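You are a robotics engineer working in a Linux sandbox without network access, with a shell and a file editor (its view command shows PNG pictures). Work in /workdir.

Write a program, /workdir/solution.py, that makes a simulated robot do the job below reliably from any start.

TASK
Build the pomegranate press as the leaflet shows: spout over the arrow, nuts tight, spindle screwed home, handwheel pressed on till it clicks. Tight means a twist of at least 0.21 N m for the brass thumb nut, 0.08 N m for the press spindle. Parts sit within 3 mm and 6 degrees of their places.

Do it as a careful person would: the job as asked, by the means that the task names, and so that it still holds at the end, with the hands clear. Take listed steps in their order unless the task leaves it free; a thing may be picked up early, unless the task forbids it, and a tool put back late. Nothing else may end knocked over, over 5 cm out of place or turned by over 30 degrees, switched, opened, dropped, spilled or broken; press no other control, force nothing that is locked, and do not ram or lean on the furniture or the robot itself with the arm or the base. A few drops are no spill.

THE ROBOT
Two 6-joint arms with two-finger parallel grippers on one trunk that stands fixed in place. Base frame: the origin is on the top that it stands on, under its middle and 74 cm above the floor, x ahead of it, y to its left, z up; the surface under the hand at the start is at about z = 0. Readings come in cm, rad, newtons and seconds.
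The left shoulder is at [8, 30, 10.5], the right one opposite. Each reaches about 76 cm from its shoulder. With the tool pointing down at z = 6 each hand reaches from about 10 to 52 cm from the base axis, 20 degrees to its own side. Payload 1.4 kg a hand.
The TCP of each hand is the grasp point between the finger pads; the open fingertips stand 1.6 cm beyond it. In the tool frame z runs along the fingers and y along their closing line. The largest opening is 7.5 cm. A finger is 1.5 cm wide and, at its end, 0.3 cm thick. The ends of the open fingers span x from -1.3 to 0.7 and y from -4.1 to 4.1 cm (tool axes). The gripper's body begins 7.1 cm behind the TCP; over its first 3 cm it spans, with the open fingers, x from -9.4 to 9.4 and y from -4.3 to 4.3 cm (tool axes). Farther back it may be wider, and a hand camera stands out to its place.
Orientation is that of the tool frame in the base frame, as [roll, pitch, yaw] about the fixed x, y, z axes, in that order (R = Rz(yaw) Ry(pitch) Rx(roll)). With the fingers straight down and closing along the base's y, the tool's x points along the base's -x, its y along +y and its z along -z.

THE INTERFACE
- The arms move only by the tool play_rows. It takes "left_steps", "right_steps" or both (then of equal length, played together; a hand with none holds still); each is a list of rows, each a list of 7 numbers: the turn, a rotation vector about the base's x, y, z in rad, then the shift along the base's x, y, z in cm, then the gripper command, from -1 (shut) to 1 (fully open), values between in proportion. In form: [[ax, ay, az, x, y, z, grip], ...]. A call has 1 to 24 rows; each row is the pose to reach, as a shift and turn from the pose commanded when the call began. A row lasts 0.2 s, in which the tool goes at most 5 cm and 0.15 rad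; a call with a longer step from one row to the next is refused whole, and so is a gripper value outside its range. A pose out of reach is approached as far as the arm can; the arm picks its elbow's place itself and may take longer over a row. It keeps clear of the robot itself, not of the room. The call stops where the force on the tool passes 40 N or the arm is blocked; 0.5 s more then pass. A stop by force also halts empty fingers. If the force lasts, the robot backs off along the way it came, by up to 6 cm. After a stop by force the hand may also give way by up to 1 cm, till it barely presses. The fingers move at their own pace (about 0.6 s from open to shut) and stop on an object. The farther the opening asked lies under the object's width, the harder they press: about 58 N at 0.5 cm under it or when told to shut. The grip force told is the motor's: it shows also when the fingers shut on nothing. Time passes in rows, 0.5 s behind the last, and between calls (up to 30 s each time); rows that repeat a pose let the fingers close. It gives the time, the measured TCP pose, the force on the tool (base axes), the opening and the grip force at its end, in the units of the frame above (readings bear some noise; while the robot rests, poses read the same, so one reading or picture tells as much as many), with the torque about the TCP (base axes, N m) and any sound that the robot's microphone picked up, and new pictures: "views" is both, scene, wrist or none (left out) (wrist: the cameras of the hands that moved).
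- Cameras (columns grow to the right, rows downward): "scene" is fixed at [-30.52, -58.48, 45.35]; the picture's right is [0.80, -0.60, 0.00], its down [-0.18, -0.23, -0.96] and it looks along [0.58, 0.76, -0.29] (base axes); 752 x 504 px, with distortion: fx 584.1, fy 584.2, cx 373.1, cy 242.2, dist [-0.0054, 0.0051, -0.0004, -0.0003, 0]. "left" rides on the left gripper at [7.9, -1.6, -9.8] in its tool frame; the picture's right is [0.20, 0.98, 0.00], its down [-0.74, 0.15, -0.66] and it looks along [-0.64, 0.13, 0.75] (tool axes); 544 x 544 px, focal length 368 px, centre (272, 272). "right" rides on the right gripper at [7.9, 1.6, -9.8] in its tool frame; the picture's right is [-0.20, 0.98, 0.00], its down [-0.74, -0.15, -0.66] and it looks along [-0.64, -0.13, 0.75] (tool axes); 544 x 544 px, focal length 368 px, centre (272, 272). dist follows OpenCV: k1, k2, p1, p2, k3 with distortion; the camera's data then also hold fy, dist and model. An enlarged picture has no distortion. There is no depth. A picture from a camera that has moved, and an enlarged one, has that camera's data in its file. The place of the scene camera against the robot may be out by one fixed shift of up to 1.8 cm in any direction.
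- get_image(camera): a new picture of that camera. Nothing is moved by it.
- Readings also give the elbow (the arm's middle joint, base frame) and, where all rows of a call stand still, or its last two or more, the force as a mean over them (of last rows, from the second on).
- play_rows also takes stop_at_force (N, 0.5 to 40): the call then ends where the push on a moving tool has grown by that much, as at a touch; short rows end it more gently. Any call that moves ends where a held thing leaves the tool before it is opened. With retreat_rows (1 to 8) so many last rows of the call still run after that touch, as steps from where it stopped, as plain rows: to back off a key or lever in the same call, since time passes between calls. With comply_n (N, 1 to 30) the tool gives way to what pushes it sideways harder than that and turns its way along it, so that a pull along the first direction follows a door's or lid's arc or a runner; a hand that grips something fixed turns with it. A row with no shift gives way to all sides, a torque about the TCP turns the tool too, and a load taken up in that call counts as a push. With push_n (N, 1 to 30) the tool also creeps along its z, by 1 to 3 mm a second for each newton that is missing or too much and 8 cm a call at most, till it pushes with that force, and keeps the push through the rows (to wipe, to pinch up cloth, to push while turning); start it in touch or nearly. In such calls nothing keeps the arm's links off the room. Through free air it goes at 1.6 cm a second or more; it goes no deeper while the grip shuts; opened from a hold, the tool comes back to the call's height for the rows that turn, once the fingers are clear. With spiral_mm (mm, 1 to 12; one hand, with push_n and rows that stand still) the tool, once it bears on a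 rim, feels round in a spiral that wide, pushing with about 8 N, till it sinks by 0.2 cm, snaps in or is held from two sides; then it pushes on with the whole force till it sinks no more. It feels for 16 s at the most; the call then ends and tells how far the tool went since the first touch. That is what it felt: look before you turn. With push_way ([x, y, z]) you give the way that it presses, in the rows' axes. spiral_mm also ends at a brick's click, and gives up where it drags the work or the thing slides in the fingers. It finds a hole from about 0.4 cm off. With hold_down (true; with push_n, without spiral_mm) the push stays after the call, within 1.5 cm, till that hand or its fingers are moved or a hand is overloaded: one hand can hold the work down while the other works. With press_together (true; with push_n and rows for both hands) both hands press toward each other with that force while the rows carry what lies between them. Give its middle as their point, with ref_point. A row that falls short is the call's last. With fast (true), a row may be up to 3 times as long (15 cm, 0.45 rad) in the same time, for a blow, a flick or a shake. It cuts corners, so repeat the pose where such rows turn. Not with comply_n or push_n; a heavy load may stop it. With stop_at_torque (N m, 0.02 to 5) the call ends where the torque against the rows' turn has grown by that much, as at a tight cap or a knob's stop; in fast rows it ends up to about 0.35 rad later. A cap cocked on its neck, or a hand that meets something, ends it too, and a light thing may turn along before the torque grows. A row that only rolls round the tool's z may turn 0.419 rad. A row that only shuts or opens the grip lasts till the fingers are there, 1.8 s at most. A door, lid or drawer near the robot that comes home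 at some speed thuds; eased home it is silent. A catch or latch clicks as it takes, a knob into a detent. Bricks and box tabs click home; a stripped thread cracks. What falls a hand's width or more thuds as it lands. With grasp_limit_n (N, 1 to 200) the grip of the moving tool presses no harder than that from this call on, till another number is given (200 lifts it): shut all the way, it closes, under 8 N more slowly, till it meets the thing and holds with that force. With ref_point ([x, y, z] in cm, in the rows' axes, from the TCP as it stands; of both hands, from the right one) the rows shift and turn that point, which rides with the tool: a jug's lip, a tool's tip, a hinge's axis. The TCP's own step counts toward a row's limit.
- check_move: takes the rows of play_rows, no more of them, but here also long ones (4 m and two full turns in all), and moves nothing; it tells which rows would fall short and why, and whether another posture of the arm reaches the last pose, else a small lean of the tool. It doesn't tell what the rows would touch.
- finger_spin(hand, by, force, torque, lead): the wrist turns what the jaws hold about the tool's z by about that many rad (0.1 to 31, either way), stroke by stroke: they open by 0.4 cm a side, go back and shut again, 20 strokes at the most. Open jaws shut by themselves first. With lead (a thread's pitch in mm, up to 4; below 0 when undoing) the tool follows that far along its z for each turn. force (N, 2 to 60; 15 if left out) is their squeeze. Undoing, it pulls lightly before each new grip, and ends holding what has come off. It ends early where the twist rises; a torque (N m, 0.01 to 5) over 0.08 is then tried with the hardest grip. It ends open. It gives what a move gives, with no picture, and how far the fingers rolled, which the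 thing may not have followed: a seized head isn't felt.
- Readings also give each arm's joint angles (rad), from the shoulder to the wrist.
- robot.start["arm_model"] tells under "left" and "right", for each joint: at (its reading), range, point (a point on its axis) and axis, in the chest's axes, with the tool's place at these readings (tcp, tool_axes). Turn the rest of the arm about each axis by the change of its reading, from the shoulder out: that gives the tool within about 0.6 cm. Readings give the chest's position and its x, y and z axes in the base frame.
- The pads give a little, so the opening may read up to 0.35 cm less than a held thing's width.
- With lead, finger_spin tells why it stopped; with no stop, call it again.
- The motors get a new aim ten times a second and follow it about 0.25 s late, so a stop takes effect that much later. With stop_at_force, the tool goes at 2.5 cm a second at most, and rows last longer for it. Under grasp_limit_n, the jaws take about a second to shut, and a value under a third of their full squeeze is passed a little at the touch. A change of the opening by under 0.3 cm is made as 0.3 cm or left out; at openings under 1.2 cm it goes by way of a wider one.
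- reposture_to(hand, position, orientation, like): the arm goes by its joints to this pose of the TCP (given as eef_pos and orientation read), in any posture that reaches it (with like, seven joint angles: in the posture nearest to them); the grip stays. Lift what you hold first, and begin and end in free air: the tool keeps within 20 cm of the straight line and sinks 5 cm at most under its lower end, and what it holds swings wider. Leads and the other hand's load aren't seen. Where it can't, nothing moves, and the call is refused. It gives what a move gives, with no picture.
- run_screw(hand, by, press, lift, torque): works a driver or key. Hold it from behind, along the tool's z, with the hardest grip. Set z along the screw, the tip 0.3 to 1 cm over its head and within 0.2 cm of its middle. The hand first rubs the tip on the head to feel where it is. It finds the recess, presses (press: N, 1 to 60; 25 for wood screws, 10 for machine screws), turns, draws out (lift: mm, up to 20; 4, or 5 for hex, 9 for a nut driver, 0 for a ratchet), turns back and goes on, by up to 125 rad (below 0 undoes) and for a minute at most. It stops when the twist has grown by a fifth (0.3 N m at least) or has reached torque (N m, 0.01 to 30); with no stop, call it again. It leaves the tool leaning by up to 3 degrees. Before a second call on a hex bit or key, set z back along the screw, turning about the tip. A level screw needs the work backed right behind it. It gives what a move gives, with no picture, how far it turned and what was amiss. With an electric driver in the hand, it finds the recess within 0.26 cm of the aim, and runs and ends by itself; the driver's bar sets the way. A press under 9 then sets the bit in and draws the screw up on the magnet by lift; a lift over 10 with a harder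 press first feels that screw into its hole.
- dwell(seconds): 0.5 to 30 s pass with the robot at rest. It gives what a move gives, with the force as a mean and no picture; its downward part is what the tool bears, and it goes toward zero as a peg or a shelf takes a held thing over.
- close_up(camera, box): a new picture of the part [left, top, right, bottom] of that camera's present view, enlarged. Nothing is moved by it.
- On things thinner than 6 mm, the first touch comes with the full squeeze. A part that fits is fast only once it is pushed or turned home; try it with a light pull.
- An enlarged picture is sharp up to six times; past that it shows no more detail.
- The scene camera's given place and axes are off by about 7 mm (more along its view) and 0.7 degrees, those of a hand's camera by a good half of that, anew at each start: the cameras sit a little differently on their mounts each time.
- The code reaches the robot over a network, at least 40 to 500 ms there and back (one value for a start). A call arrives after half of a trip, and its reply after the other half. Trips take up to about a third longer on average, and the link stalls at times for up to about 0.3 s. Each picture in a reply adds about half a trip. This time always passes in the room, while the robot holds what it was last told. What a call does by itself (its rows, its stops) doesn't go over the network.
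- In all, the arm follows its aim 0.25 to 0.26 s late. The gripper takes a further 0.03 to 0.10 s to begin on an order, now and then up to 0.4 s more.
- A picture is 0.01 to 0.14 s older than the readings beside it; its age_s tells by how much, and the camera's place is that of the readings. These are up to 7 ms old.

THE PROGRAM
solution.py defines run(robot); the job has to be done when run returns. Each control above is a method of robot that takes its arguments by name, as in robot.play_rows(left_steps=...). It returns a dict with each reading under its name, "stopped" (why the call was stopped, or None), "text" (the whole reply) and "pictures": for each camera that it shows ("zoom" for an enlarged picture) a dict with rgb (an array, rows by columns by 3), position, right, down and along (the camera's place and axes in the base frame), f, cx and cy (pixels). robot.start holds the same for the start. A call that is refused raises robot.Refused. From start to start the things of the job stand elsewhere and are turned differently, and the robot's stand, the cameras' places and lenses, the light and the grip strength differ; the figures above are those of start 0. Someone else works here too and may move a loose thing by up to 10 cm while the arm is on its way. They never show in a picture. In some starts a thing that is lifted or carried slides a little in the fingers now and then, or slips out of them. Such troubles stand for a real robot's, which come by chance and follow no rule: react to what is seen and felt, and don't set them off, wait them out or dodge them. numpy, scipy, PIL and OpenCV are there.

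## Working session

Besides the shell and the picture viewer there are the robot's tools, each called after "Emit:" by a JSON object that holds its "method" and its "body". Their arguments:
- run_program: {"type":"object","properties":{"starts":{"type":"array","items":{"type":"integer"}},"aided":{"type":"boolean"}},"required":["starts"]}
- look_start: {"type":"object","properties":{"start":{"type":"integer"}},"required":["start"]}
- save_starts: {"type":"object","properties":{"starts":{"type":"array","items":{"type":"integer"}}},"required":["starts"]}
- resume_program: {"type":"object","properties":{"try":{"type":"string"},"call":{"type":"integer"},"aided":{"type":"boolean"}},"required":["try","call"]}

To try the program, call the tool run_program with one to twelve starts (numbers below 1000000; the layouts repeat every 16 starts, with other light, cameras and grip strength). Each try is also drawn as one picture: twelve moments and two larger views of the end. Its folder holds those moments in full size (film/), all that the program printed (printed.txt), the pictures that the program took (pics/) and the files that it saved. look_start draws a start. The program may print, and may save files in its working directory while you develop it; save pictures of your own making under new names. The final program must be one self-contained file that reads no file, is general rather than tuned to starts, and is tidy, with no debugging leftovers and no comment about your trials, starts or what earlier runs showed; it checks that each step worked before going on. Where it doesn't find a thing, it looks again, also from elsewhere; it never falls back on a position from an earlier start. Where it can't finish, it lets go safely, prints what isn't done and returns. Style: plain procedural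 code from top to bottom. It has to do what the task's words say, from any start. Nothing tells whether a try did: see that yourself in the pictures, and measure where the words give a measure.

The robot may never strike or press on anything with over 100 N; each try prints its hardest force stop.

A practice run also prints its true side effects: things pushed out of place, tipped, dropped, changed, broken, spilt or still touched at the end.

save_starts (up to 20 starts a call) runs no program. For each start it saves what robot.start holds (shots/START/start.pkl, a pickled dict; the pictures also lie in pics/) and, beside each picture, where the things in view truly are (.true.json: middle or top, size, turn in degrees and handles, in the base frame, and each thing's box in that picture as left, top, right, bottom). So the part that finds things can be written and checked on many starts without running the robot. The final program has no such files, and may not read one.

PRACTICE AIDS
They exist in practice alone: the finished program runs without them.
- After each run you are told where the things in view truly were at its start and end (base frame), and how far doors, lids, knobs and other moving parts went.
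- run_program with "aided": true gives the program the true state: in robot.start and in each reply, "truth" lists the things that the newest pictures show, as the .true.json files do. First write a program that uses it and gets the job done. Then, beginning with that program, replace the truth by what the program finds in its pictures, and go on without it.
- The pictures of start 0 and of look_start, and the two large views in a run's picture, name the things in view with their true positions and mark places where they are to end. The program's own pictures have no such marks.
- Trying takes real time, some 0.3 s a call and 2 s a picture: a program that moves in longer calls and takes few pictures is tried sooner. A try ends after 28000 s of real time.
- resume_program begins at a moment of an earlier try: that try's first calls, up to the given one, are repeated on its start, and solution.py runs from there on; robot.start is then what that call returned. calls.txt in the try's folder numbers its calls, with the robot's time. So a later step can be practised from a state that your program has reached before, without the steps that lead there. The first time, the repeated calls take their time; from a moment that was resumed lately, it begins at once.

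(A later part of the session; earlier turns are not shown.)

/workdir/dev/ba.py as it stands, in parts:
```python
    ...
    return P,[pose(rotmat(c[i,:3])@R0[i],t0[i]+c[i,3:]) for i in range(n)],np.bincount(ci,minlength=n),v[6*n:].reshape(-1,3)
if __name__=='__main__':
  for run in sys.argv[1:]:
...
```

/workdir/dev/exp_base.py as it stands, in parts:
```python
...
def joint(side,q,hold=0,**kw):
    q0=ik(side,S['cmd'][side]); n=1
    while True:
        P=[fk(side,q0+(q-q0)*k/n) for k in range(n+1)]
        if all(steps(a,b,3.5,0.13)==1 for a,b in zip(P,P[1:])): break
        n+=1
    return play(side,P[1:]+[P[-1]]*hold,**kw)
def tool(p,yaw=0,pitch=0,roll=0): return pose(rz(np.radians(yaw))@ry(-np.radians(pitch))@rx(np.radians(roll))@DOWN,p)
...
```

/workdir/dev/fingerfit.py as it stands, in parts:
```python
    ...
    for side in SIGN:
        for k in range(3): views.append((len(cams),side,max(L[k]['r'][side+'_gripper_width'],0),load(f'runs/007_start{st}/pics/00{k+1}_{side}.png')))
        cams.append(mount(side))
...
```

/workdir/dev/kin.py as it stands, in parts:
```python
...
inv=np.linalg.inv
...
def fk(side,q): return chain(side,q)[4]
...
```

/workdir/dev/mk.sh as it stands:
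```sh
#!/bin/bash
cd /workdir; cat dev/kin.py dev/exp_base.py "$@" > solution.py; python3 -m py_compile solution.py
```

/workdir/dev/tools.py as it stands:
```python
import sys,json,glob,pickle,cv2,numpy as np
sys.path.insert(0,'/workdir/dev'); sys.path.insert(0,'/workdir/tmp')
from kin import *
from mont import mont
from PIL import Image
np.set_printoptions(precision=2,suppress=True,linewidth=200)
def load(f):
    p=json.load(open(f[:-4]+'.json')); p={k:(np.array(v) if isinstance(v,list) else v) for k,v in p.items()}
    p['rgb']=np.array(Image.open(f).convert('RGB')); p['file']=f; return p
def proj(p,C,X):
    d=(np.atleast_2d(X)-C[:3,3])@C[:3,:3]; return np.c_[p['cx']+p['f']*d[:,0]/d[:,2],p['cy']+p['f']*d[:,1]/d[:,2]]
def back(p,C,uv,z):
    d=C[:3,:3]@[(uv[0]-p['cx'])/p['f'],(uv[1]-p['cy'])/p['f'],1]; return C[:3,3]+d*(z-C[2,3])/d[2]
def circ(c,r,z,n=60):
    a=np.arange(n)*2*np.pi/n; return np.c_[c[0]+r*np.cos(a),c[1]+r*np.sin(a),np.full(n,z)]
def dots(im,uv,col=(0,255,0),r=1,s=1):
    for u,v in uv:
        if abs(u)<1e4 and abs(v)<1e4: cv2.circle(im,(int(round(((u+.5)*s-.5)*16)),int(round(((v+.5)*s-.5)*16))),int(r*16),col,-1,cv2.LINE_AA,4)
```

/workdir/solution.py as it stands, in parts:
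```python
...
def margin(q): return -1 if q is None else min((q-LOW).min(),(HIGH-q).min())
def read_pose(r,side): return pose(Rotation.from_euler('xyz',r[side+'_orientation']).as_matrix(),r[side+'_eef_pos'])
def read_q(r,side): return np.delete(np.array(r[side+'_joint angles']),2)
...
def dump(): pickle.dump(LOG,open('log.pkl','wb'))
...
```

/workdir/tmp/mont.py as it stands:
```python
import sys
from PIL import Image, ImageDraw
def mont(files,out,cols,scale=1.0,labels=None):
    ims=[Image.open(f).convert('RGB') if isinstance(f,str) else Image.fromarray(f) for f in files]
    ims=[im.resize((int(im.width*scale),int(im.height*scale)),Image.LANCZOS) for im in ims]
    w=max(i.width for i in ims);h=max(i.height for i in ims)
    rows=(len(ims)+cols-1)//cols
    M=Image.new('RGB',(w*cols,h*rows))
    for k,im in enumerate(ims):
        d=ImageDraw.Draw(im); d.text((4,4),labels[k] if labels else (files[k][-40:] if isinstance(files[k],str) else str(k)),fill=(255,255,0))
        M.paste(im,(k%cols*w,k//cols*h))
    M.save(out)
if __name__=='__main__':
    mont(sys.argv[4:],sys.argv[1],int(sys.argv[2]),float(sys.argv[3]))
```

```bash
mkdir -p /workdir/src && cd /workdir && cat > src/1_geometry.py <<'E'
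"""Builds the pomegranate press, step by step as its leaflet shows.

Every part is a small solid model whose edges are fitted to the pictures of the
hand cameras.  One Kalman filter holds the poses of the parts together with the
errors of the arms and of the camera mounts, so that each picture also corrects
the hand.  Lengths are in cm, angles in rad; poses are 4 x 4 matrices.
"""
import functools

import cv2
import numpy as np
from numpy.linalg import inv, norm
from scipy.sparse.csgraph import dijkstra
from scipy.spatial import ConvexHull
from scipy.spatial.transform import Rotation

DEG = np.pi / 180


# ---------------------------------------------------------------- poses

def turn(axis, angle):
    """A turn about x, y or z (0, 1, 2); the angle may be an array."""
    i, j = (axis + 1) % 3, (axis + 2) % 3
    pose = np.zeros(np.shape(angle) + (4, 4)) + np.eye(4)
    pose[..., i, i] = pose[..., j, j] = np.cos(angle)
    pose[..., j, i], pose[..., i, j] = np.sin(angle), -np.sin(angle)
    return pose


def shift(x=0.0, y=0.0, z=0.0):
    """A shift; its parts may be arrays."""
    pose = np.zeros(np.shape(x + y + z) + (4, 4)) + np.eye(4)
    pose[..., 0, 3], pose[..., 1, 3], pose[..., 2, 3] = x, y, z
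    return pose


def twist(six):
    """The pose of a rotation vector followed by a shift."""
    pose = shift(*six[3:])
    pose[:3, :3] = Rotation.from_rotvec(six[:3]).as_matrix()
    return pose


def untwist(pose):
    return np.concatenate([Rotation.from_matrix(pose[..., :3, :3]).as_rotvec(), pose[..., :3, 3]], -1)


def adjoint(pose):
    """Carries small twists from the pose's own frame into its parent's."""
    axes = pose[:3, :3]
    return np.block([[axes, np.zeros((3, 3))], [np.cross(pose[:3, 3], axes.T).T, axes]])


def carry(pose, points):
    return points @ np.swapaxes(pose[..., :3, :3], -1, -2) + pose[..., None, :3, 3]


def unit(vectors):
    return vectors / (norm(vectors, axis=-1, keepdims=True) + 1e-12)


def tilt_of(pose):
    return np.arccos(np.clip(pose[..., 2, 2], -1, 1))


# ---------------------------------------------------------------- the arms

SIDES = {"left": 1.0, "right": -1.0}
JOINT_LOW = np.array([-2.583, -1.536, 0.035, -1.536, 0.035, -2.059])
JOINT_HIGH = np.array([3.019, 2.059, 3.054, 1.536, 3.107, 2.059])
UPPER_ARM, FOREARM, WRIST, HAND = 26.4, (24.5, 0, 6.0), 7.4, (4.4, 0, 16.63)
DOWN = turn(1, np.pi)
MOUNT = {"left": twist([-0.5995, -0.4878, 1.3024, 7.86, -1.625, -9.795]),
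         "right": twist([-0.5147, -0.6324, 1.6887, 7.86, 1.625, -9.795])}


def links(side, joints):
    """Frames of the shoulder, the elbow, the forearm's end, the wrist and the tool."""
    sign, q = SIDES[side], np.moveaxis(joints, -1, 0)
    shoulder = shift(6, 30 * sign, 10.5) @ turn(2, -sign * q[0]) @ shift(2) @ turn(1, q[1])
    elbow = shoulder @ shift(z=UPPER_ARM) @ turn(1, q[2] - np.pi / 2)
    forearm = elbow @ shift(*FOREARM) @ turn(1, q[3] - np.pi / 2)
    wrist = forearm @ shift(z=-WRIST) @ turn(0, sign * (q[4] - np.pi / 2))
    return shoulder, elbow, forearm, wrist, wrist @ turn(2, sign * q[5]) @ DOWN @ shift(*HAND)


def forward(side, joints):
    return links(side, joints)[-1]


def inverse(side, tool):
    """Joint angles for tool poses; nan where they are out of reach."""
    sign = SIDES[side]
    x, y, z = np.moveaxis(tool[..., :3, 3] - tool[..., :3, :3] @ HAND - [6, 30 * sign, 10.5], -1, 0)
    swing = np.arctan2(y, x)
    axes = turn(2, -swing) @ tool @ DOWN
    pitch = np.arctan2(axes[..., 0, 2], axes[..., 2, 2])
    out, up = np.hypot(x, y) - 2 + WRIST * np.sin(pitch), z + WRIST * np.cos(pitch)
    a, b, c = UPPER_ARM, norm(FOREARM), np.hypot(out, up)
    c = np.where((c < a + b - 0.15) & (c > 9) & (np.hypot(x, y) > 5), c, np.nan)
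    shoulder = np.arctan2(out, up) - np.arccos((a * a + c * c - b * b) / (2 * a * c))
    elbow = np.pi - np.arccos((a * a + b * b - c * c) / (2 * a * b)) + np.arctan2(FOREARM[2], FOREARM[0])
    return np.stack([-sign * swing, shoulder, elbow, pitch + np.pi - shoulder - elbow,
                     np.pi / 2 - sign * np.arcsin(np.clip(axes[..., 1, 2], -1, 1)),
                     sign * np.arctan2(axes[..., 1, 0], axes[..., 1, 1])], -1)


def joint_room(joints):
    """How far the joints are from their nearest limit; below zero if out of reach."""
    room = np.minimum(joints - JOINT_LOW, JOINT_HIGH - joints) - [0.6, 0, 0, 0, 0.3, 0]
    return np.nan_to_num(room.min(-1), nan=-1.0)


def tool_jacobian(side, joints):
    """The tool's twist, in its own frame, for each joint."""
    return untwist(inv(forward(side, joints)) @ forward(side, joints + 1e-5 * np.eye(6))).T / 1e-5


# ---------------------------------------------------------------- the gripper's shape

# Cuts through a finger in the tool frame: z, back x, front x, thickness.
FINGER = np.array([[1.56, -0.5, 0.58, 0.27], [0.0, -1.78, 0.67, 0.47], [-1.36, -2.9, 0.74, 0.66],
                   [-3.27, -4.5, 0.79, 1.4], [-5.0, -7.3, 0.82, 2.2], [-5.7, -8.6, 0.82, 2.6],
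                   [-7.1, -8.6, 0.82, 2.6]])


@functools.lru_cache(maxsize=None)
def hand_balls(side, opening):
    """Balls (x, y, z, radius) that fill the gripper and its camera."""
    balls = []
    for z in (1.42, 1.05, 0.65, 0.2, -0.3, -0.85, -1.6, -2.5, -3.5, -4.6, -6.1):
        back, front, thick = (np.interp(-z, -FINGER[:, 0], FINGER[:, k]) for k in (1, 2, 3))
        radius, count = thick / 2, int((front - back - thick) / (0.25 + thick * 0.6)) + 2
        balls += [(x, sign * (opening / 2 + radius), z, radius) for sign in (1, -1)
                  for x in np.linspace(back + radius, front - radius, count)]
    balls += [(x, y, -8.3, 1.8) for x in (-7.8, -5.5, -3.1, -0.8) for y in (-2.8, 0, 2.8)]
    balls += [(-4.4, 0, z, 3.7) for z in (-11.5, -14.0, -16.6)]
    balls += [(x, -0.2 * x * SIDES[side], z, r) for x, z, r in ((2.5, -12, 1.4), (5.5, -11.3, 1.4), (8.6, -10.6, 2.1))]
    return np.array(balls)


@functools.lru_cache(maxsize=None)
def hand_hulls(opening):
    """The gripper as convex pieces, each given by its planes."""
    pieces = [[(x, sign * (opening / 2 + y), z) for z, back, front, thick in FINGER[cuts]
               for x in (back, front) for y in (0, thick)]
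              for sign in (1, -1) for cuts in ([0, 1, 2], [2, 3], [3, 4, 6])]
    pieces.append([(x, y, z) for x in (-9.4, 0.9) for y in (-4.5, 4.5) for z in (-5.6, -24)])
    return [np.unique(ConvexHull(piece).equations.round(5), axis=0) for piece in pieces]


def hidden_by_hand(opening, eye, points):
    """Which points the gripper hides from the eye; all in the tool frame."""
    hidden = np.zeros(len(points), bool)
    for planes in hand_hulls(round(opening, 1)):
        rate = (points - eye) @ planes[:, :3].T + 1e-9
        meet = (0.1 - planes[:, :3] @ eye - planes[:, 3]) / rate
        hidden |= np.where(rate < 0, meet, 0).max(1).clip(0) < np.where(rate > 0, meet, 1).min(1).clip(max=1)
    return hidden


def finger_edges():
    """The outline of the wide open fingers as the hand's camera sees it: points and directions."""
    corners = np.array([[0.53, 0, 1.53], [0.59, 0.26, 1.57], [0.74, 0.66, -1.36], [0.8, 1.75, -4.1],
                        [-0.49, 0, 1.51], [-1.75, 0, 0.04], [-3.1, 0.06, -1.62]]) + [0, 3.75, 0]
    rows = [np.r_[(corners[a] + t * (corners[b] - corners[a])) * mirror, (corners[b] - corners[a]) * mirror]
            for a, b, count in ((0, 1, 2), (1, 2, 10), (2, 3, 14), (0, 4, 3), (4, 5, 8), (5, 6, 6))
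            for t in (np.arange(count) + 0.5) / count for mirror in ([1, 1, 1], [1, -1, 1])]
    return np.c_[rows, np.ones(len(rows))]


# ---------------------------------------------------------------- solids

def slab(half_x, half_y, corner, low, high, hole=0.0, at=np.eye(4), edges="tbs", solid=True, bevel=0.04):
    """An upright prism with round corners and perhaps a round hole.

    edges names what shows in a picture: t top, b bottom, s sides, T and B the
    hole's top and bottom, c the top as the rim of a cut-out.
    """
    return dict(half=(half_x, half_y), corner=corner, low=low, high=high, hole=hole, at=at, edges=edges,
                solid=solid, bevel=bevel, middle=(at @ [0, 0, (low + high) / 2, 1])[:3],
                radius=norm([np.hypot(half_x - corner, half_y - corner) + corner, (high - low) / 2]))


def disc(radius, low, high, **more):
    return slab(radius, radius, radius, low, high, **more)


def slab_distance(piece, points):
    """Signed distance of points, given in the slab's frame."""
    x, y, z = points[..., 0], points[..., 1], points[..., 2]
    u, v = np.abs(x) - piece["half"][0] + piece["corner"], np.abs(y) - piece["half"][1] + piece["corner"]
    flat = np.hypot(u.clip(0), v.clip(0)) + np.maximum(u, v).clip(max=0) - piece["corner"]
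    if piece["hole"]:
        flat = np.maximum(flat, piece["hole"] - np.hypot(x, y))
    tall = np.maximum(piece["low"] - z, z - piece["high"])
    return np.hypot(flat.clip(0), tall.clip(0)) + np.maximum(flat, tall).clip(max=0)


@functools.lru_cache(maxsize=None)
def outline(half_x, half_y, corner, step):
    """Points round a rectangle with round corners, with their outward normals."""
    points, normals = [], []
    for k, signs in enumerate(((1, 1), (-1, 1), (-1, -1), (1, -1))):
        centre = np.multiply(signs, (half_x - corner, half_y - corner))
        count = max(int(corner * np.pi / 2 / step + 0.7), 3 * (corner >= min(half_x, half_y)))
        for angle in (k + (np.arange(count) + 0.5) / max(count, 1)) * np.pi / 2:
            normals.append(np.array([np.cos(angle), np.sin(angle)]))
            points.append(centre + corner * normals[-1])
        normal = np.array([np.cos((k + 1) * np.pi / 2), np.sin((k + 1) * np.pi / 2)])
        length = 2 * ((half_x, half_y)[k % 2] - corner)
        count = int(length / step + 0.7)
        for way in (np.arange(count) + 0.5) / max(count, 1) * length:
            normals.append(normal)
            points.append(centre + corner * normal + way * np.array([-normal[1], normal[0]]))
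    return np.pad(np.reshape(points, (-1, 2)), ((0, 0), (0, 1))), np.pad(np.reshape(normals, (-1, 2)), ((0, 0), (0, 1)))


def slab_edges(piece, eye, step):
    """Edge samples that face the eye: point, direction and weight (outlines count more than creases)."""
    rows, corner, up = [np.zeros((0, 7))], piece["corner"], np.array([0.0, 0, 1])
    for letter in piece["edges"].replace("s", ""):
        size = (piece["hole"],) * 3 if letter in "TB" else (*piece["half"], corner)
        points, wall = outline(*size, step)
        face = -up if letter in "bB" else up
        points = points + up * piece["low" if letter in "bB" else "high"]
        wall = wall if letter in "tb" else -wall
        along, view = np.cross(wall, face), unit(eye - points)
        least, most = np.sort([(view * wall).sum(1), view @ face], axis=0)
        out = unit(np.cross(along, view))
        out *= np.sign((out * (wall + face)).sum(1))[:, None]
        out[least > 0] = unit(wall + face)[least > 0]
        weight = np.where(least > 0, 0.35 * (least > 0.08), most > 0)
        rows.append(np.c_[points + piece["bevel"] * (out - wall - face), along, weight][weight > 0])
    if "s" in piece["edges"]:
        count = max(1, int((piece["high"] - piece["low"]) / step + 0.3))
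        heights = np.interp(np.arange(count) + 0.5, (0, count), (piece["low"], piece["high"]))
        for signs in np.array([(1, 1), (-1, 1), (-1, -1), (1, -1)]):
            centre = signs * np.subtract(piece["half"], corner)
            view = eye[:2] - centre
            angles = np.arctan2(view[1], view[0]) + np.array([1, -1]) * np.arccos(min(1, corner / norm(view)))
            lines = [(out, 1.0) for out in np.c_[np.cos(angles), np.sin(angles)]
                     if min(out * signs) >= 0 and norm(view) > corner]
            if corner < min(0.2, *piece["half"]) and min(view * signs) > 0.15 * norm(view):
                lines.append((unit(signs), 0.35))
            rows += [np.c_[np.tile(centre + corner * out, (count, 1)), heights, np.tile([0, 0, 1, weight], (count, 1))]
                     for out, weight in lines]
    return np.vstack(rows)


def hidden_by(solids, eye, points, grow):
    """Which points the slabs, grown a little, hide from the eye; all in the model's frame."""
    hidden = np.zeros(len(points), bool)
    for piece in solids:
        if piece["solid"] and len(points):
            frame = inv(piece["at"])
            start = carry(frame, eye[None])[0]
            rays, pad = carry(frame, points) - start + 1e-9, max(grow, 0)
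            box = np.array([[-piece["half"][0], -piece["half"][1], piece["low"]], [*piece["half"], piece["high"]]])
            meet = (box[:, None] + [[[-pad]], [[pad]]] - start) / rays
            first = meet.min(0).max(1).clip(0)
            last = np.minimum(meet.max(0).min(1), 1 - (3 * pad + 0.02) / norm(rays, axis=1))
            near = np.flatnonzero((first < last) & ~hidden)
            ways = first[near, None] + (last - first)[near, None] * np.linspace(0.02, 0.98, 16)
            hidden[near] = slab_distance(piece, start + ways[..., None] * rays[near, None]).min(1) < grow
    return hidden


def model_edges(solids, eye, step):
    """The edge samples of a model that the eye sees; all in the model's frame."""
    step, rows = 1.25 ** round(np.log(step) / np.log(1.25)), []
    for piece in solids:
        edges = slab_edges(piece, carry(inv(piece["at"]), eye[None])[0], step)
        rows.append(np.c_[carry(piece["at"], edges[:, :3]), edges[:, 3:6] @ piece["at"][:3, :3].T, edges[:, 6]])
    edges = np.vstack(rows)
    return edges[~hidden_by(solids, eye, edges[:, :3], -0.03)]


def model_balls(solids):
    """Balls (x, y, z, radius) that line a model's surface."""
    balls = []
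    for piece in solids:
        if piece["solid"]:
            radius = min(*piece["half"], (piece["high"] - piece["low"]) / 2, 0.6)
            points, normals = outline(*piece["half"], piece["corner"], 1.2)
            low, high = piece["low"] + radius, piece["high"] - radius
            for z in np.linspace(low, high, int((high - low) / 1.2 + 1.7)):
                balls.append(np.c_[carry(piece["at"], points - radius * normals + [0, 0, z]), np.full(len(points), radius)])
    return np.vstack(balls)
E
cat > tmp/t.py <<'E'
exec(open('src/1_geometry.py').read())
import sys; sys.path.insert(0,'dev'); import kin,time
rng=np.random.default_rng(0)
q=rng.uniform([-1,-.5,.8,-.5,1,-1.5],[1,.8,2,1.4,2,1.5],(2000,6))
for s in SIDES:
    T=forward(s,q); print(np.abs(T[5]-kin.fk(s,q[5])).max(), np.nanmedian(np.abs(inverse(s,T)-q)), (joint_room(inverse(s,T))>0).mean())
print(len(hand_balls('left',3.0)))
# hand mask overlay
from tools import load,mont
import pickle
V,cams=pickle.load(open('tmp/finger.pkl','rb'));ims=[]
for st,side,c in ((3,'left',0),(20,'right',5)):
  for k,w in ((1,3.75),(2,0),(3,7.5)):
    p=load(f'runs/007_start{st}/pics/00{k}_{side}.png');C=cams[c];u,v=np.meshgrid(np.arange(544),np.arange(544))
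    d=np.c_[(u.ravel()-271.5)/368.1,(v.ravel()-271.5)/368.1,np.ones(u.size)]*30
    m=hidden_by_hand(w,C[:3,3],carry(C,d)).reshape(544,544).astype(np.uint8);im=p['rgb'].copy();cv2.drawContours(im,cv2.findContours(m,cv2.RETR_LIST,1)[0],-1,(0,255,0));ims.append(im[170:])
mont(ims,'tmp/a.png',3,0.8,labels=['']*6)
E
python tmp/t.py
```

```text
3.552713678800501e-15 2.220446049250313e-16 0.9825
3.552713678800501e-15 2.220446049250313e-16 0.9825
128
```

View /workdir/tmp/a.png

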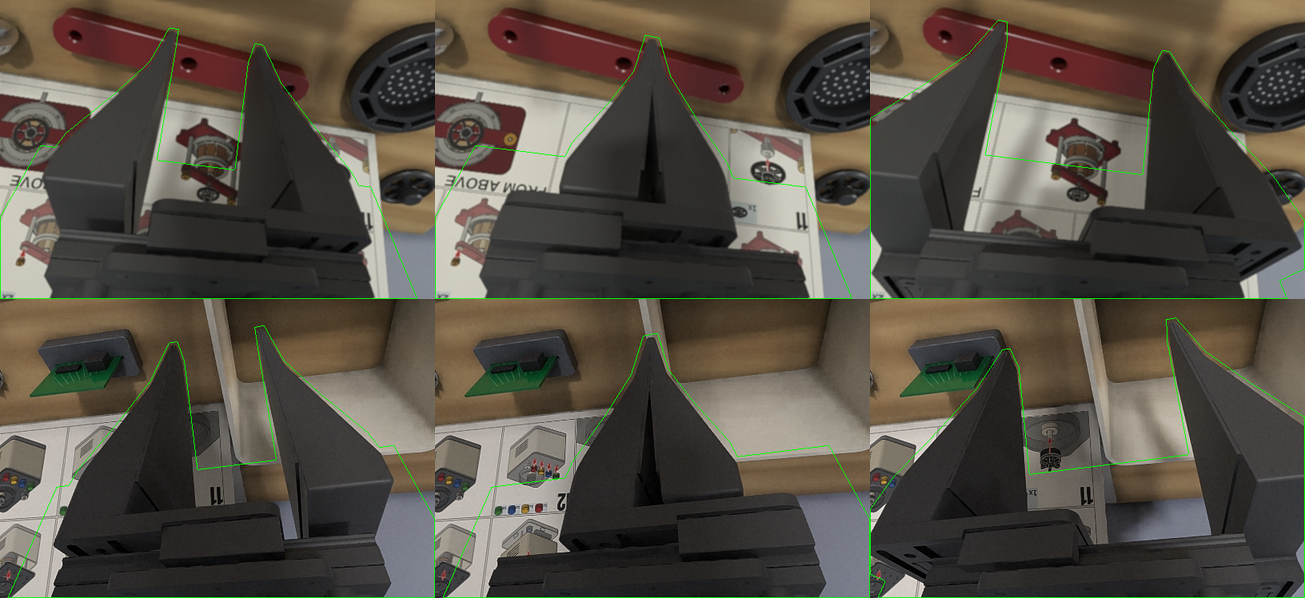

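```bash
cd /workdir && sed -i 's/for x in (-9.4, 0.9) for y in (-4.5, 4.5) for z in (-5.6, -24)/for x in (-9.4, 0.2) for y in (-4.7, 4.7) for z in (-5.8, -24)/' src/1_geometry.py && cat > src/3_state.py <<'E'


# ---------------------------------------------------------------- what is known

WORLD = {}      # the robot, the filter's covariance and a few settings
ARMS = {}       # readings, commands and calibration of each arm
THINGS = []     # what has been found, each with its pose
WOBBLE = np.repeat([0.25 * DEG, 0.13], 3)       # the part of the hand's error that changes with posture


class Trouble(Exception):
    """A step has not worked."""


def add_states(spread):
    """Gives the filter further unknowns; returns where they begin."""
    count = len(WORLD["cov"])
    WORLD["cov"] = np.pad(WORLD["cov"], (0, len(spread)))
    WORLD["cov"][count:, count:] = np.diag(np.square(spread))
    return count


def begin(robot):
    WORLD.update(robot=robot, cov=np.zeros((0, 0)), random=np.random.default_rng(0), keep_out=[])
    THINGS.clear()
    for side in SIDES:
        # Unknowns of an arm: joint offsets, wobble of the hand, place of the camera.
        first = add_states(np.r_[np.array([1.2, 1.2, 1.2, 2.5, 2.5, 3.0]) * DEG, WOBBLE, [0.4 * DEG] * 3, 0.3, 0.3, 0.5])
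        read = read_pose(robot.start, side)
        ARMS[side] = dict(first=first, offsets=np.zeros(6), wobble=np.zeros(6), mount=MOUNT[side], load=None,
                          joints=inverse(side, read), seen_at=inverse(side, read), command=read, grip=7.5, opening=7.5,
                          slack=np.full(6, 0.33 * DEG), bias=np.zeros(6), way=np.zeros(6), views=view_bank(side),
                          origin=robot.start["pictures"][side]["position"] - (read @ MOUNT[side])[:3, 3])


def read_pose(reply, side):
    pose = shift(*reply[side + "_eef_pos"])
    pose[:3, :3] = Rotation.from_euler("xyz", reply[side + "_orientation"]).as_matrix()
    return pose


def tool_at(side, joints=None):
    """Where the tool truly is at these joint readings (the present ones if none are given)."""
    arm = ARMS[side]
    return forward(side, (arm["joints"] if joints is None else joints) + arm["offsets"]) @ twist(arm["wobble"])


def joints_for(side, tool):
    """The joint readings at which the tool truly has this pose."""
    return inverse(side, tool @ inv(twist(ARMS[side]["wobble"]))) - ARMS[side]["offsets"]


def pose_of(thing):
    """A held thing's pose is kept in the tool frame, any other in the base frame."""
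    return tool_at(thing["hand"]) @ thing["pose"] if thing["hand"] else thing["pose"]


def spread_of(pose, tilt, spin, flat, tall):
    """Covariance of a pose in its own frame, from spreads along the axes of its parent frame."""
    axes = np.kron(np.eye(2), pose[:3, :3])
    return axes.T @ np.diag(np.square([tilt * DEG, tilt * DEG, spin * DEG, flat, flat, tall])) @ axes


def set_pose(thing, pose, cov, hand=None):
    """Starts a thing's pose afresh."""
    own = slice(thing["first"], thing["first"] + 6)
    WORLD["cov"][own] = WORLD["cov"][:, own] = 0
    thing.update(pose=pose, hand=hand, lost=False)
    loosen(thing, cov)


def loosen(thing, cov):
    """Makes a thing's pose less certain; the spin of a round thing is no unknown."""
    own, free = slice(thing["first"], thing["first"] + 6), np.ones(6)
    free[2] = KINDS[thing["kind"]]["folds"] != ROUND
    WORLD["cov"][own, own] += cov * np.outer(free, free)


def add_thing(kind, pose, cov):
    THINGS.append(dict(kind=kind, first=add_states(np.zeros(6)), fitted=False))
    set_pose(THINGS[-1], pose, cov)
    return THINGS[-1]


def things_of(kind):
    return [thing for thing in THINGS if thing["kind"] == kind and not thing["lost"]]
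E
cat > src/5_motion.py <<'E'


# ---------------------------------------------------------------- keeping clear

ARM_BALLS = np.array([[0, 0, 0, 6, 4.6], [0, 0, 0, 13, 4.0], [0, 0, 0, 20, 4.0], [1, 0, 0, 0, 5.2], [1, 6, 0, 6, 4.2],
                      [1, 12, 0, 6, 3.4], [1, 18, 0, 6, 3.4], [2, 0, 0, 0, 4.4], [2, 0, 0, -4.5, 4.4]])   # link, centre, radius
ROBOT_BODY = [disc(5.5, 0, 80), disc(5.5, 0, 14, at=shift(6, 30)), disc(5.5, 0, 14, at=shift(6, -30))]


def arm_balls(side, joints, opening, load=None):
    """Centres and radii of balls that fill the arm, the hand and its load (kind, pose in the hand)."""
    frames, balls = links(side, joints + ARMS[side]["offsets"]), hand_balls(side, round(opening, 1))
    if load:
        lining = KINDS[load[0]]["balls"]
        balls = np.vstack([balls, np.c_[carry(load[1], lining[:, :3]), lining[:, 3]]])
    centres = [carry(frames[int(ball[0])], ball[None, 1:4]) for ball in ARM_BALLS]
    centres.append(carry(frames[-1] @ twist(ARMS[side]["wobble"]), balls[:, :3]))
    return np.concatenate(centres, -2), np.r_[ARM_BALLS[:, 4], balls[:, 3]]


def load_of(side):
    thing = ARMS[side]["load"]
    return thing and (thing["kind"], thing["pose"])


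def gaps_to(solids, pose, centres, radii):
    """The least gap from each set of balls to a model; exact up to 3 cm."""
    gaps = np.full(len(centres), 3.0)
    reach = max(norm(piece["middle"]) + piece["radius"] for piece in solids) + 3 + radii
    rows, balls = np.nonzero(np.square(centres - pose[:3, 3]).sum(-1) < reach ** 2)
    if len(rows):
        points = carry(inv(pose), centres[rows, balls])
        least = np.min([slab_distance(piece, carry(inv(piece["at"]), points)) for piece in solids if piece["solid"]], 0)
        np.minimum.at(gaps, rows, least - radii[balls])
    return gaps


def clearance(side, joints, opening, load=None, ignore=(), others=True):
    """The least gap from the arm to the table, the things and the robot, for each row of joint readings."""
    centres, radii = arm_balls(side, np.atleast_2d(joints), opening, load)
    gaps = [(centres[..., 2] - radii).min(1), gaps_to(ROBOT_BODY, np.eye(4), centres[:, 3:], radii[3:])]
    hand = slice(len(ARM_BALLS), None)
    gaps += [(norm(centres[:, hand] - centres[:, k, None], axis=2) - radii[hand]).min(1) - radii[k] for k in range(3)]
    gaps += [gaps_to([piece], np.eye(4), centres[:, hand], radii[hand]) for piece in WORLD["keep_out"]]
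    gaps += [gaps_to(KINDS[thing["kind"]]["solids"], thing["pose"], centres, radii) for thing in THINGS
             if not (thing["hand"] or thing["lost"] or any(thing is other for other in ignore))]
    if others:
        other = other_side(side)
        theirs, sizes = arm_balls(other, ARMS[other]["joints"], 7.5, load_of(other))
        big, mine = sizes > 0.9, radii > 0.5
        apart = norm(centres[:, mine, None] - theirs[big], axis=3) - radii[mine, None] - sizes[big]
        gaps.append(apart.min((1, 2)) - 2)
    return np.min(gaps, 0).clip(max=3)


def other_side(side):
    return "right" if side == "left" else "left"


def leg_is_free(side, begin, end, terminals):
    """Whether a joint move keeps well clear; less is asked near the terminals (place, gap, height)."""
    arm = ARMS[side]
    rough = arm_balls(side, np.linspace(begin, end, 6), arm["opening"], load_of(side))[0]
    path = np.linspace(begin, end, int(norm(np.diff(rough, axis=0), axis=2).max(1).sum() / 1.2) + 3)
    tools = tool_at(side, path)
    away = [norm(tools[:, :3, 3] - place, axis=1) for place, _, _ in terminals]
    gap = np.min([min(1.8, gap - 0.15) + 0.12 * far for (_, gap, _), far in zip(terminals, away)], 0).clip(max=2)
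    height = np.min([place[2] - 1 + 0.5 * far for (place, _, _), far in zip(terminals, away)], 0).clip(max=13)
    return ((tools[:, 2, 3] > height).all() and (joint_room(inverse(side, forward(side, path))) > -0.01).all()
            and (clearance(side, path, arm["opening"], load_of(side)) > gap).all())


def route(side, goal):
    """Joint waypoints from here to the goal, on a random road map; None if there is no way."""
    arm, random = ARMS[side], WORLD["random"]
    ends = np.array([arm["joints"], goal])
    tools = tool_at(side, ends)
    terminals = list(zip(tools[:, :3, 3], clearance(side, ends, arm["opening"], load_of(side)), ends))
    if leg_is_free(side, *ends, terminals):
        return ends
    for count in (150, 500):
        mix = random.uniform(-0.3, 1.3, (count, 1)).clip(0, 1)
        nodes = ends[0] + mix * (ends[1] - ends[0]) + random.uniform(0, 1, (count, 1)) * (
            random.normal(0, [0.25, 0.25, 0.2, 0.2, 0.2, 0.3], (count, 6)) - [0, 0.25, 0.3, 0, 0, 0])
        nodes[:, 3] = nodes[:, 3].clip(max=JOINT_HIGH[3] - 0.05)
        lifted = shift(z=np.array([[2.0], [4], [7], [11], [15]])) @ tools
        nodes = np.vstack([nodes, joints_for(side, lifted).reshape(-1, 6)])
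        nodes = nodes[joint_room(nodes) > 0.03]
        gaps = clearance(side, nodes, arm["opening"], load_of(side))
        nodes = np.vstack([ends, nodes[gaps > min(2, terminals[0][1], terminals[1][1])]])
        cost = norm((nodes[:, None] - nodes) * [1.5, 1.5, 1.2, 0.8, 0.6, 0.4], axis=2) ** 1.15 + 0.25
        checked = set()
        for _ in range(count // 2):
            before, chain = dijkstra(cost, indices=0, return_predecessors=True)[1], [1]
            while chain[0] > 0:
                chain.insert(0, before[chain[0]])
            if chain[0] < 0:
                break
            for a, b in zip(chain, chain[1:]):
                if (a, b) not in checked and not leg_is_free(side, nodes[a], nodes[b], terminals):
                    cost[a, b] = cost[b, a] = 0
                    node = a if a > 1 else b
                    cost[node] *= 1.1
                    break
                checked.add((a, b))
            else:
                return nodes[chain]
    return None


# ---------------------------------------------------------------- moving

def take_readings(reply):
    for side, arm in ARMS.items():
        joints = inverse(side, read_pose(reply, side))
        arm["joints"] = joints if joint_room(joints) > -0.5 else np.delete(reply[side + "_joint angles"], 2)
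        arm["opening"] = max(reply[side + "_gripper_width"], 0.0)
    return reply


def play(side, path, grip=None, **options):
    """Plays joint readings as rows.  The aim leads each joint by the slack that its friction leaves."""
    arm, last, aims = ARMS[side], ARMS[side]["joints"], [ARMS[side]["command"]]
    arm["grip"] = arm["grip"] if grip is None else float(np.clip(grip, 0, 7.5))
    for joints in path:
        arm["way"], last = (arm["way"] + (joints - last) / (0.07 * DEG)).clip(-1, 1), joints
        start, step = aims[-1], untwist(inv(aims[-1]) @ forward(side, joints + arm["bias"] + arm["slack"] * arm["way"]))
        count = int(max(norm(step[:3]) / 0.148, norm(step[3:]) / 4.8)) + 1
        aims += [start @ twist(step * (k + 1) / count) for k in range(count)]
    for first in range(1, len(aims), 24):
        reply = send_rows(side, aims[first:first + 24], **options)
        if reply["stopped"]:
            break
    return reply


def send_rows(side, aims, **options):
    arm = ARMS[side]
    rows = [[*untwist(aim @ inv(arm["command"]))[:3].tolist(), *(aim - arm["command"])[:3, 3].tolist(),
             arm["grip"] / 3.75 - 1] for aim in aims]
    reply = take_readings(WORLD["robot"].play_rows(**{side + "_steps": rows}, **options))
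    arm["command"] = forward(side, arm["joints"]) if reply["stopped"] else aims[-1]
    arm["astray"] = arm.get("astray") or bool(reply["stopped"])
    return reply


def set_grip(side, opening, **options):
    """Moves the fingers alone; returns the opening that they end at."""
    ARMS[side]["grip"] = float(np.clip(opening, 0, 7.5))
    send_rows(side, [ARMS[side]["command"]] * 3, **options)
    return ARMS[side]["opening"]


def resync(side):
    """After a stop the commanded pose is unknown; an absolute move on the spot makes it known again."""
    arm = ARMS[side]
    aim = forward(side, arm["joints"])
    take_readings(WORLD["robot"].reposture_to(
        hand=side, position=aim[:3, 3].tolist(), orientation=Rotation.from_matrix(aim[:3, :3]).as_euler("xyz").tolist(),
        like=np.insert(arm["joints"], 2, 0).tolist()))
    arm.update(command=aim, astray=False, bias=np.zeros(6))


def paced(side, path, pace):
    """Rows along a fine joint path, at most pace cm apart, easing in and out."""
    steps = untwist(inv(forward(side, path[:-1])) @ forward(side, path[1:]))
    effort = np.max([norm(steps[:, :3], axis=1) / 0.135, norm(steps[:, 3:], axis=1) / pace,
                     np.abs(np.diff(path, axis=0)).max(1) / 0.17], 0)
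    effort = np.r_[0, np.cumsum(effort + 1e-9)]
    count = int(effort[-1]) + 1 + min(3, int(effort[-1] * 1.5))
    speed = np.minimum(np.minimum(np.arange(count) + 1, (np.arange(count)[::-1] + 0.6) * 0.8), 2.0)
    marks = np.cumsum(speed) / speed.sum() * effort[-1]
    return np.transpose([np.interp(marks, effort, joint) for joint in path.T])


def learn_slack(side, joints):
    """Learns from where a move through free air has ended."""
    arm = ARMS[side]
    miss = (joints - arm["joints"]).clip(-DEG, DEG)
    arm["slack"] = (arm["slack"] + 0.1 * miss * arm["way"]).clip(0.05 * DEG, 1.2 * DEG)
    arm["bias"] = (arm["bias"] + 0.7 * miss).clip(-3 * DEG, 3 * DEG)


def straight(side, tool):
    """The joint readings along the straight way to a pose."""
    start = tool_at(side)
    step = untwist(inv(start) @ tool)
    path = joints_for(side, start @ np.array([twist(step * part) for part in np.linspace(0, 1, 13)]))
    if joint_room(path).min() < -0.03:
        raise Trouble("a straight move is out of reach")
    return path


def glide(side, tool, pace=1.2, touch=False, grip=None):
    """Moves the tool straight to a pose; touch says that it may meet something."""
    path = straight(side, tool)
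    if play(side, paced(side, path, pace), grip)["stopped"] and not touch:
        raise Trouble("the arm was stopped on its way")
    if not touch:
        learn_slack(side, path[-1])


def settle(side, tool, within=0.06, point=(0, 0, 0), pace=1.2):
    """Moves to a pose in free air and corrects till the point (tool frame) is that near."""
    for _ in range(5):
        glide(side, tool, pace)
        if norm(((tool_at(side) - tool) @ [*point, 1])[:3]) < within:
            break


def travel(side, goal, grip=None):
    """Goes to these joint readings by a free way."""
    waypoints = route(side, goal)
    if waypoints is None and make_room(other_side(side)):
        waypoints = route(side, goal)
    if waypoints is None:
        raise Trouble("the arm finds no free way")
    if ARMS[side].get("astray"):
        resync(side)
    ARMS[side]["bias"] *= 0.4
    rows = np.vstack([paced(side, np.linspace(a, b, 15), 4.0) for a, b in zip(waypoints, waypoints[1:])])
    if play(side, rows, grip)["stopped"]:
        raise Trouble("the arm was stopped on its way")
    learn_slack(side, goal)


def pointing(x, y, z, yaw=0.0, pitch=0.0):
    """A tool pose: fingers down, turned by yaw, their tips leaning away from the camera by pitch."""
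    return shift(x, y, z) @ turn(2, yaw * DEG) @ turn(1, -pitch * DEG) @ DOWN


def make_room(side):
    """Parks an arm high up on its own side; tells whether it has moved."""
    goal = np.array([-0.55 if side == "right" else -0.3, -0.6, 1.5, 1.25, np.pi / 2, 0])
    waypoints = route(side, goal) if norm(ARMS[side]["joints"] - goal) > 0.2 else None
    if waypoints is not None:
        travel(side, goal)
    return waypoints is not None


def view_bank(side):
    """Many postures with the hand's camera looking down on the table."""
    random = WORLD["random"]
    joints = random.uniform([-1.7, -0.9, 0.5, 0, 0.65, -1.95], [1.7, 1.0, 2.3, 1, 2.5, 1.95], (90000, 6))
    joints[:, 3] = random.uniform(-0.2, 1.2, len(joints)) + np.pi - joints[:, 1] - joints[:, 2]
    joints = joints[joint_room(joints) > 0.05]
    tools = forward(side, joints)
    usable = (tools[:, 2, 3] > 8) & (tools[:, 0, 3] > 5) & (joint_room(inverse(side, tools)) > 0)
    return joints[usable], inv(tools[usable] @ MOUNT[side])


def aim_camera(side, place, distance, slant=0.0, avoid=None):
    """Brings the hand's camera to where it sees a place above the fingers, from about this far and slant.

    avoid is a direction from the place that the camera should not look from.
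    """
    joints, cameras = ARMS[side]["views"]
    local = cameras[:, :3, :3] @ place + cameras[:, :3, 3]
    back = -np.einsum("nji,nj->ni", cameras[:, :3, :3], unit(local))
    picture = local[:, :2] / local[:, 2:].clip(0.1)
    cost = (np.square((picture - [0, -0.36]) / [0.22, 0.12]).sum(1) + np.square(np.log(norm(local, axis=1) / distance) / 0.2)
            + np.square((np.arccos(back[:, 2]) - slant * DEG) / (18 * DEG)) + 0.8 * norm(joints - ARMS[side]["joints"], axis=1))
    if avoid is not None:
        cost += 8 * np.exp(-np.square(norm(back - avoid, axis=1) / 0.35))
    best = joints[np.argsort(cost)[:400]]
    for goal in best[clearance(side, best, 7.5, load_of(side), others=False) > 2][:4]:
        if route(side, goal) is not None or make_room(other_side(side)) and route(side, goal) is not None:
            travel(side, goal)
            return True
    return False
E
cat > dev/mk.py <<'E'
"""mk.py MAIN [final]: concatenates src/*.py (+dev hooks) into solution.py"""
import sys,glob
parts=[open(f).read() for f in sorted(glob.glob('/workdir/src/[0-9]*.py'))]
text=''.join(parts)
if sys.argv[1]=='final':
    text=''.join(l for l in text.splitlines(True) if '#DBG' not in l)
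else:
    text+='\n'+open('/workdir/dev/hooks.py').read()+'\n'
    if sys.argv[1]!='dev': text+=open(sys.argv[1]).read()
    text+='\nrun = hooked(run)\n'
open('/workdir/solution.py','w').write(text); compile(text,'solution.py','exec'); print(len(text.splitlines()),'lines')
E
cat > dev/hooks.py <<'E'
import pickle, time, traceback, copy
LOG = []
NOTES = []
def note(*a):
    with np.printoptions(precision=2, suppress=True, linewidth=200):
        NOTES.append('%d: ' % len(LOG) + ' '.join(('%.2f' % x if isinstance(x, (float, np.floating)) else str(x)) for x in a))
class Spy:
    def __init__(s, robot): s.r = robot; s.start = robot.start; s.Refused = robot.Refused
    def __getattr__(s, name):
        def f(**kw):
            r = getattr(s.r, name)(**kw)
            LOG.append(dict(name=name, kw=kw, r={k: (v if k != 'pictures' else {a: {c: d for c, d in b.items() if c != 'rgb'} for a, b in v.items()}) for k, v in r.items() if k != 'text' or r.get('stopped')}))
            if r.get('stopped'): note('STOP', name, r['stopped'])
            return r
        return f
def hooked(inner):
    def run(robot):
        t0 = time.process_time()
        try: inner(Spy(robot))
        except Exception: print(traceback.format_exc()[-700:]); NOTES.append(traceback.format_exc())
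        print('calls', len(LOG), 'cpu %.0f' % (time.process_time() - t0))
        pickle.dump(dict(log=LOG, start={k: (v if k != 'pictures' else {a: {c: d for c, d in b.items() if c != 'rgb'} for a, b in v.items()}) for k, v in robot.start.items()}), open('log.pkl', 'wb'))
        open('notes.txt', 'w').write('\n'.join(NOTES) + '\n')
    return run
E
cat > src/2_parts.py <<'E'
ROUND = 24
KINDS = {}
E
cat > dev/e4.py <<'E'
def run(robot):
    begin(robot)
    for side in SIDES:
        robot.get_image(camera=side)
        glide(side, pointing(36, 29.5*SIDES[side], 29, 0, 32), 3.0); resync(side)
    WORLD["keep_out"] = [slab(45, 130, 1, -5, 20, at=shift(50)), slab(10, 130, 1, -5, 32, at=shift(66))]
    make_room("right")
    for side, places in (("left", [(42, 28), (45, 55), (45, 80), (20, 75), (18, 52), (20, 28), (18, 4), (42, 4)]), ("right", [(20, -22), (42, -22)])):
        for x, y in places:
            ok = aim_camera(side, np.array([x, y, 0.0]), 40)
            note(side, x, y, ok, ARMS[side]["joints"], ARMS[side]["slack"]/DEG)
            if ok: robot.get_image(camera=side)
E
python dev/mk.py dev/e4.py; cat > dev/fake.py <<'E'
"""kinematic stand-in for the robot, to test planning offline"""
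import pickle,numpy as np,sys
src=open('/workdir/solution.py').read(); G={}; exec(compile(src,'solution.py','exec'),G); globals().update(G)
np.set_printoptions(precision=2,suppress=True,linewidth=200)
class Fake:
    Refused=RuntimeError
    def __init__(s,st):
        s.start=pickle.load(open(f'/workdir/shots/{st%16}/start.pkl','rb')); s.T={k:read_pose(s.start,k) for k in SIDES}; s.w={k:7.5 for k in SIDES}; s.n=0
    def reply(s):
        r=dict(stopped=None)
        for k,T in s.T.items():
            r[k+'_eef_pos']=T[:3,3].copy(); r[k+'_orientation']=Rotation.from_matrix(T[:3,:3]).as_euler('xyz'); r[k+'_gripper_width']=s.w[k]
        return r
    def play_rows(s,**kw):
        for k in SIDES:
            if k+'_steps' in kw:
                a=kw[k+'_steps'][-1]; s.n+=len(kw[k+'_steps']); T=s.T[k].copy(); T[:3,:3]=Rotation.from_rotvec(a[:3]).as_matrix()@T[:3,:3]; T[:3,3]+=a[3:6]; s.T[k]=T; s.w[k]=(a[6]+1)*3.75
        return s.reply()
    def reposture_to(s,**kw): return s.reply()
    def get_image(s,camera): return dict(stopped=None)
if __name__=='__main__':
    import os; os.chdir('/workdir/tmp'); f=Fake(0); run(f); print(open('notes.txt').read(),f.n)
E
python dev/fake.py
```

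```text
688 lines
calls 28 cpu 6
8: left 42 28 True [-0.36  0.12  1.43  1.44  0.94  1.87] [0.27 0.27 0.27 0.27 0.27 0.27]
11: left 45 55 True [ 0.15  0.13  1.42  1.45  2.37 -1.19] [0.23 0.25 0.25 0.23 0.23 0.23]
13: left 45 80 True [-0.37  0.25  1.28  1.41  2.32 -1.07] [0.2  0.23 0.22 0.22 0.2  0.2 ]
15: left 20 75 True [-0.76  0.37  1.16  1.48  2.25 -1.66] [0.19 0.22 0.2  0.19 0.19 0.18]
17: left 18 52 True [ 0.01 -0.27  1.85  1.41  2.43 -1.47] [0.16 0.19 0.17 0.16 0.16 0.15]
18: left 20 28 False [ 0.01 -0.27  1.85  1.41  2.43 -1.47] [0.16 0.19 0.17 0.16 0.16 0.15]
20: left 18 4 True [ 0.15 -0.4   1.97  1.47  0.82  1.55] [0.15 0.16 0.16 0.15 0.14 0.14]
22: left 42 4 True [-0.36 -0.15  1.63  1.46  0.75  1.77] [0.13 0.15 0.14 0.14 0.13 0.13]
24: right 20 -22 True [-0.   -0.26  1.77  1.47  0.98  1.32] [0.23 0.23 0.25 0.23 0.25 0.23]
27: right 42 -22 True [ 1.01 -0.06  1.67  1.4   2.28 -1.59] [0.22 0.22 0.23 0.22 0.22 0.2 ]
 210
```

Emit:
{"method": "run_program", "body": {"starts": [0,2,8], "aided": true}}

```text
start 0: the program ran to its end; ended at 65 s after 28 calls; force stops 0; side effects: none; picture: runs/008_start0/film.png
truly, at the start (base frame, cm): juice pan middle [11.7, 54.2, 1.1], turned -34.0 degrees; basket floor middle [43.6, 48.6, 0.9], turned -101.0 degrees; oak stave middle [23.0, 10.9, 4.3], turned -101.0 degrees; oak stave middle [22.2, 6.4, 4.3], turned -101.0 degrees; oak stave middle [21.3, 2.0, 4.3], turned -101.0 degrees; oak stave middle [20.4, -2.4, 4.3], turned -101.0 degrees; oak stave middle [27.7, 9.9, 4.3], turned -101.0 degrees; oak stave middle [26.9, 5.5, 4.3], turned -101.0 degrees; oak stave middle [26.0, 1.1, 4.3], turned -101.0 degrees; oak stave middle [25.1, -3.3, 4.3], turned -101.0 degrees; basket hoop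 middle [39.8, 9.2, 0.9], turned -86.0 degrees; pressing plunger middle [38.9, 62.1, 4.2], turned -79.0 degrees; crossbar middle [42.6, 28.2, 0.8], turned -90.0 degrees; washer middle [41.1, -3.0, 2.7], turned -90.0 degrees; brass thumb nut middle [14.5, 3.8, 1.0], turned -57.0 degrees; brass thumb nut middle [46.9, 5.2, 1.0], turned 150.0 degrees
truly, at the end (base frame, cm): juice pan middle [11.7, 54.2, 1.1], turned -34.0 degrees; basket floor middle [43.6, 48.6, 0.9], turned -101.0 degrees; oak stave middle [23.0, 10.9, 4.3], turned -101.0 degrees; oak stave middle [22.2, 6.4, 4.3], turned -101.0 degrees; oak stave middle [21.3, 2.0, 4.3], turned -101.0 degrees; oak stave middle [20.4, -2.4, 4.3], turned -101.0 degrees; oak stave middle [27.7, 9.9, 4.3], turned -101.0 degrees; oak stave middle [26.9, 5.5, 4.3], turned -101.0 degrees; oak stave middle [26.0, 1.1, 4.3], turned -101.0 degrees; oak stave middle [25.1, -3.3, 4.3], turned -101.0 degrees; basket hoop middle [39.8, 9.2, 0.9], turned -86.0 degrees; pressing plunger middle [38.9, 62.1, 4.2], turned -79.0 degrees; crossbar middle [42.6, 28.2, 0.8], turned -90.0 degrees; washer middle [41.1, -3.0, 2.7], turned -90.0 degrees; washer middle [41.1, -7.0, 2.7], turned -90.0 degrees; brass thumb nut middle [14.5, 3.8, 1.0], turned -57.0 degrees
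calls 28 cpu 7

start 2: the program ran to its end; ended at 67 s after 28 calls; force stops 0; side effects: none; picture: runs/008_start2/film.png
truly, at the start (base frame, cm): juice pan middle [26.1, 33.3, 1.1], turned -59.0 degrees; basket floor middle [44.3, 29.0, 0.9], turned -93.0 degrees; oak stave middle [16.1, -12.5, 4.3], turned -86.0 degrees; oak stave middle [16.5, -17.0, 4.3], turned -86.0 degrees; oak stave middle [16.8, -21.5, 4.3], turned -86.0 degrees; oak stave middle [17.2, -26.0, 4.3], turned -86.0 degrees; oak stave middle [20.9, -12.2, 4.3], turned -86.0 degrees; oak stave middle [21.3, -16.6, 4.3], turned -86.0 degrees; oak stave middle [21.6, -21.1, 4.3], turned -86.0 degrees; oak stave middle [22.0, -25.6, 4.3], turned -86.0 degrees; basket hoop middle [38.3, -12.9, 0.9], turned -93.0 degrees; pressing plunger middle [43.8, 42.3, 4.2], turned -161.0 degrees; crossbar middle [46.6, 10.3, 0.8], turned 93.0 degrees; washer middle [44.0, -24.1, 2.7], turned -83.0 degrees; washer middle [44.5, -28.1, 2.7], turned -83.0 degrees; brass thumb nut middle [47.7, -17.4, 1.0], turned -179.0 degrees
truly, at the end (base frame, cm): juice pan middle [26.1, 33.3, 1.1], turned -59.0 degrees; basket floor middle [44.3, 29.0, 0.9], turned -93.0 degrees; oak stave middle [16.1, -12.5, 4.3], turned -86.0 degrees; oak stave middle [16.5, -17.0, 4.3], turned -86.0 degrees; oak stave middle [16.8, -21.5, 4.3], turned -86.0 degrees; oak stave middle [17.2, -26.0, 4.3], turned -86.0 degrees; oak stave middle [20.9, -12.2, 4.3], turned -86.0 degrees; oak stave middle [21.3, -16.6, 4.3], turned -86.0 degrees; oak stave middle [22.0, -25.6, 4.3], turned -86.0 degrees; basket hoop middle [38.3, -12.9, 0.9], turned -93.0 degrees; pressing plunger middle [43.8,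 42.3, 4.2], turned -161.0 degrees; crossbar middle [46.6, 10.3, 0.8], turned 93.0 degrees; washer middle [44.0, -24.1, 2.7], turned -83.0 degrees; washer middle [44.5, -28.1, 2.7], turned -83.0 degrees; brass thumb nut middle [47.7, -17.4, 1.0], turned -179.0 degrees; brass thumb nut middle [43.6, -1.6, 1.0], turned 67.0 degrees
calls 28 cpu 7

start 8: the program ran to its end; ended at 67 s after 28 calls; force stops 0; side effects: none; picture: runs/008_start8/film.png
truly, at the start (base frame, cm): juice pan middle [4.2, 64.0, 1.1], turned 158.0 degrees; basket floor middle [38.9, 72.8, 0.9], turned -92.0 degrees; oak stave middle [14.8, 30.3, 4.3], turned -83.0 degrees; oak stave middle [15.3, 25.9, 4.3], turned -83.0 degrees; oak stave middle [19.5, 30.9, 4.3], turned -83.0 degrees; oak stave middle [20.1, 26.4, 4.3], turned -83.0 degrees; oak stave middle [20.6, 22.0, 4.3], turned -83.0 degrees; oak stave middle [21.1, 17.5, 4.3], turned -83.0 degrees; basket hoop middle [33.4, 34.4, 0.9], turned -89.0 degrees; pressing plunger middle [38.0, 87.4, 4.2], turned -30.0 degrees; crossbar middle [39.9, 54.0, 0.8], turned -86.0 degrees; washer middle [36.1, 22.0, 2.7], turned -90.0 degrees; washer middle [36.1, 18.0, 2.7], turned -90.0 degrees; brass thumb nut middle [36.0, 54.7, 1.0], turned -41.0 degrees; brass thumb nut middle [34.5, 12.5, 1.0], turned -37.0 degrees; press spindle middle [52.3, 19.4, 1.2], turned 48.0 degrees
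truly, at the end (base frame, cm): juice pan middle [4.2, 64.0, 1.1], turned 158.0 degrees; basket floor middle [38.9, 72.8, 0.9], turned -92.0 degrees; oak stave middle [14.8, 30.3, 4.3], turned -83.0 degrees; oak stave middle [15.3, 25.9, 4.3], turned -83.0 degrees; oak stave middle [15.8, 21.4, 4.3], turned -83.0 degrees; oak stave middle [16.3, 16.9, 4.3], turned -83.0 degrees; oak stave middle [19.5, 30.9, 4.3], turned -83.0 degrees; oak stave middle [20.1, 26.4, 4.3], turned -83.0 degrees; oak stave middle [20.6, 22.0, 4.3], turned -83.0 degrees; oak stave middle [21.1, 17.5, 4.3], turned -83.0 degrees; basket hoop middle [33.4, 34.4, 0.9], turned -89.0 degrees; pressing plunger middle [38.0, 87.4, 4.2], turned -30.0 degrees; crossbar middle [39.9, 54.0, 0.8], turned -86.0 degrees; washer middle [36.1, 22.0, 2.7], turned -90.0 degrees; washer middle [36.1, 18.0, 2.7], turned -90.0 degrees; brass thumb nut middle [36.0, 54.7, 1.0], turned -41.0 degrees
calls 28 cpu 7
```

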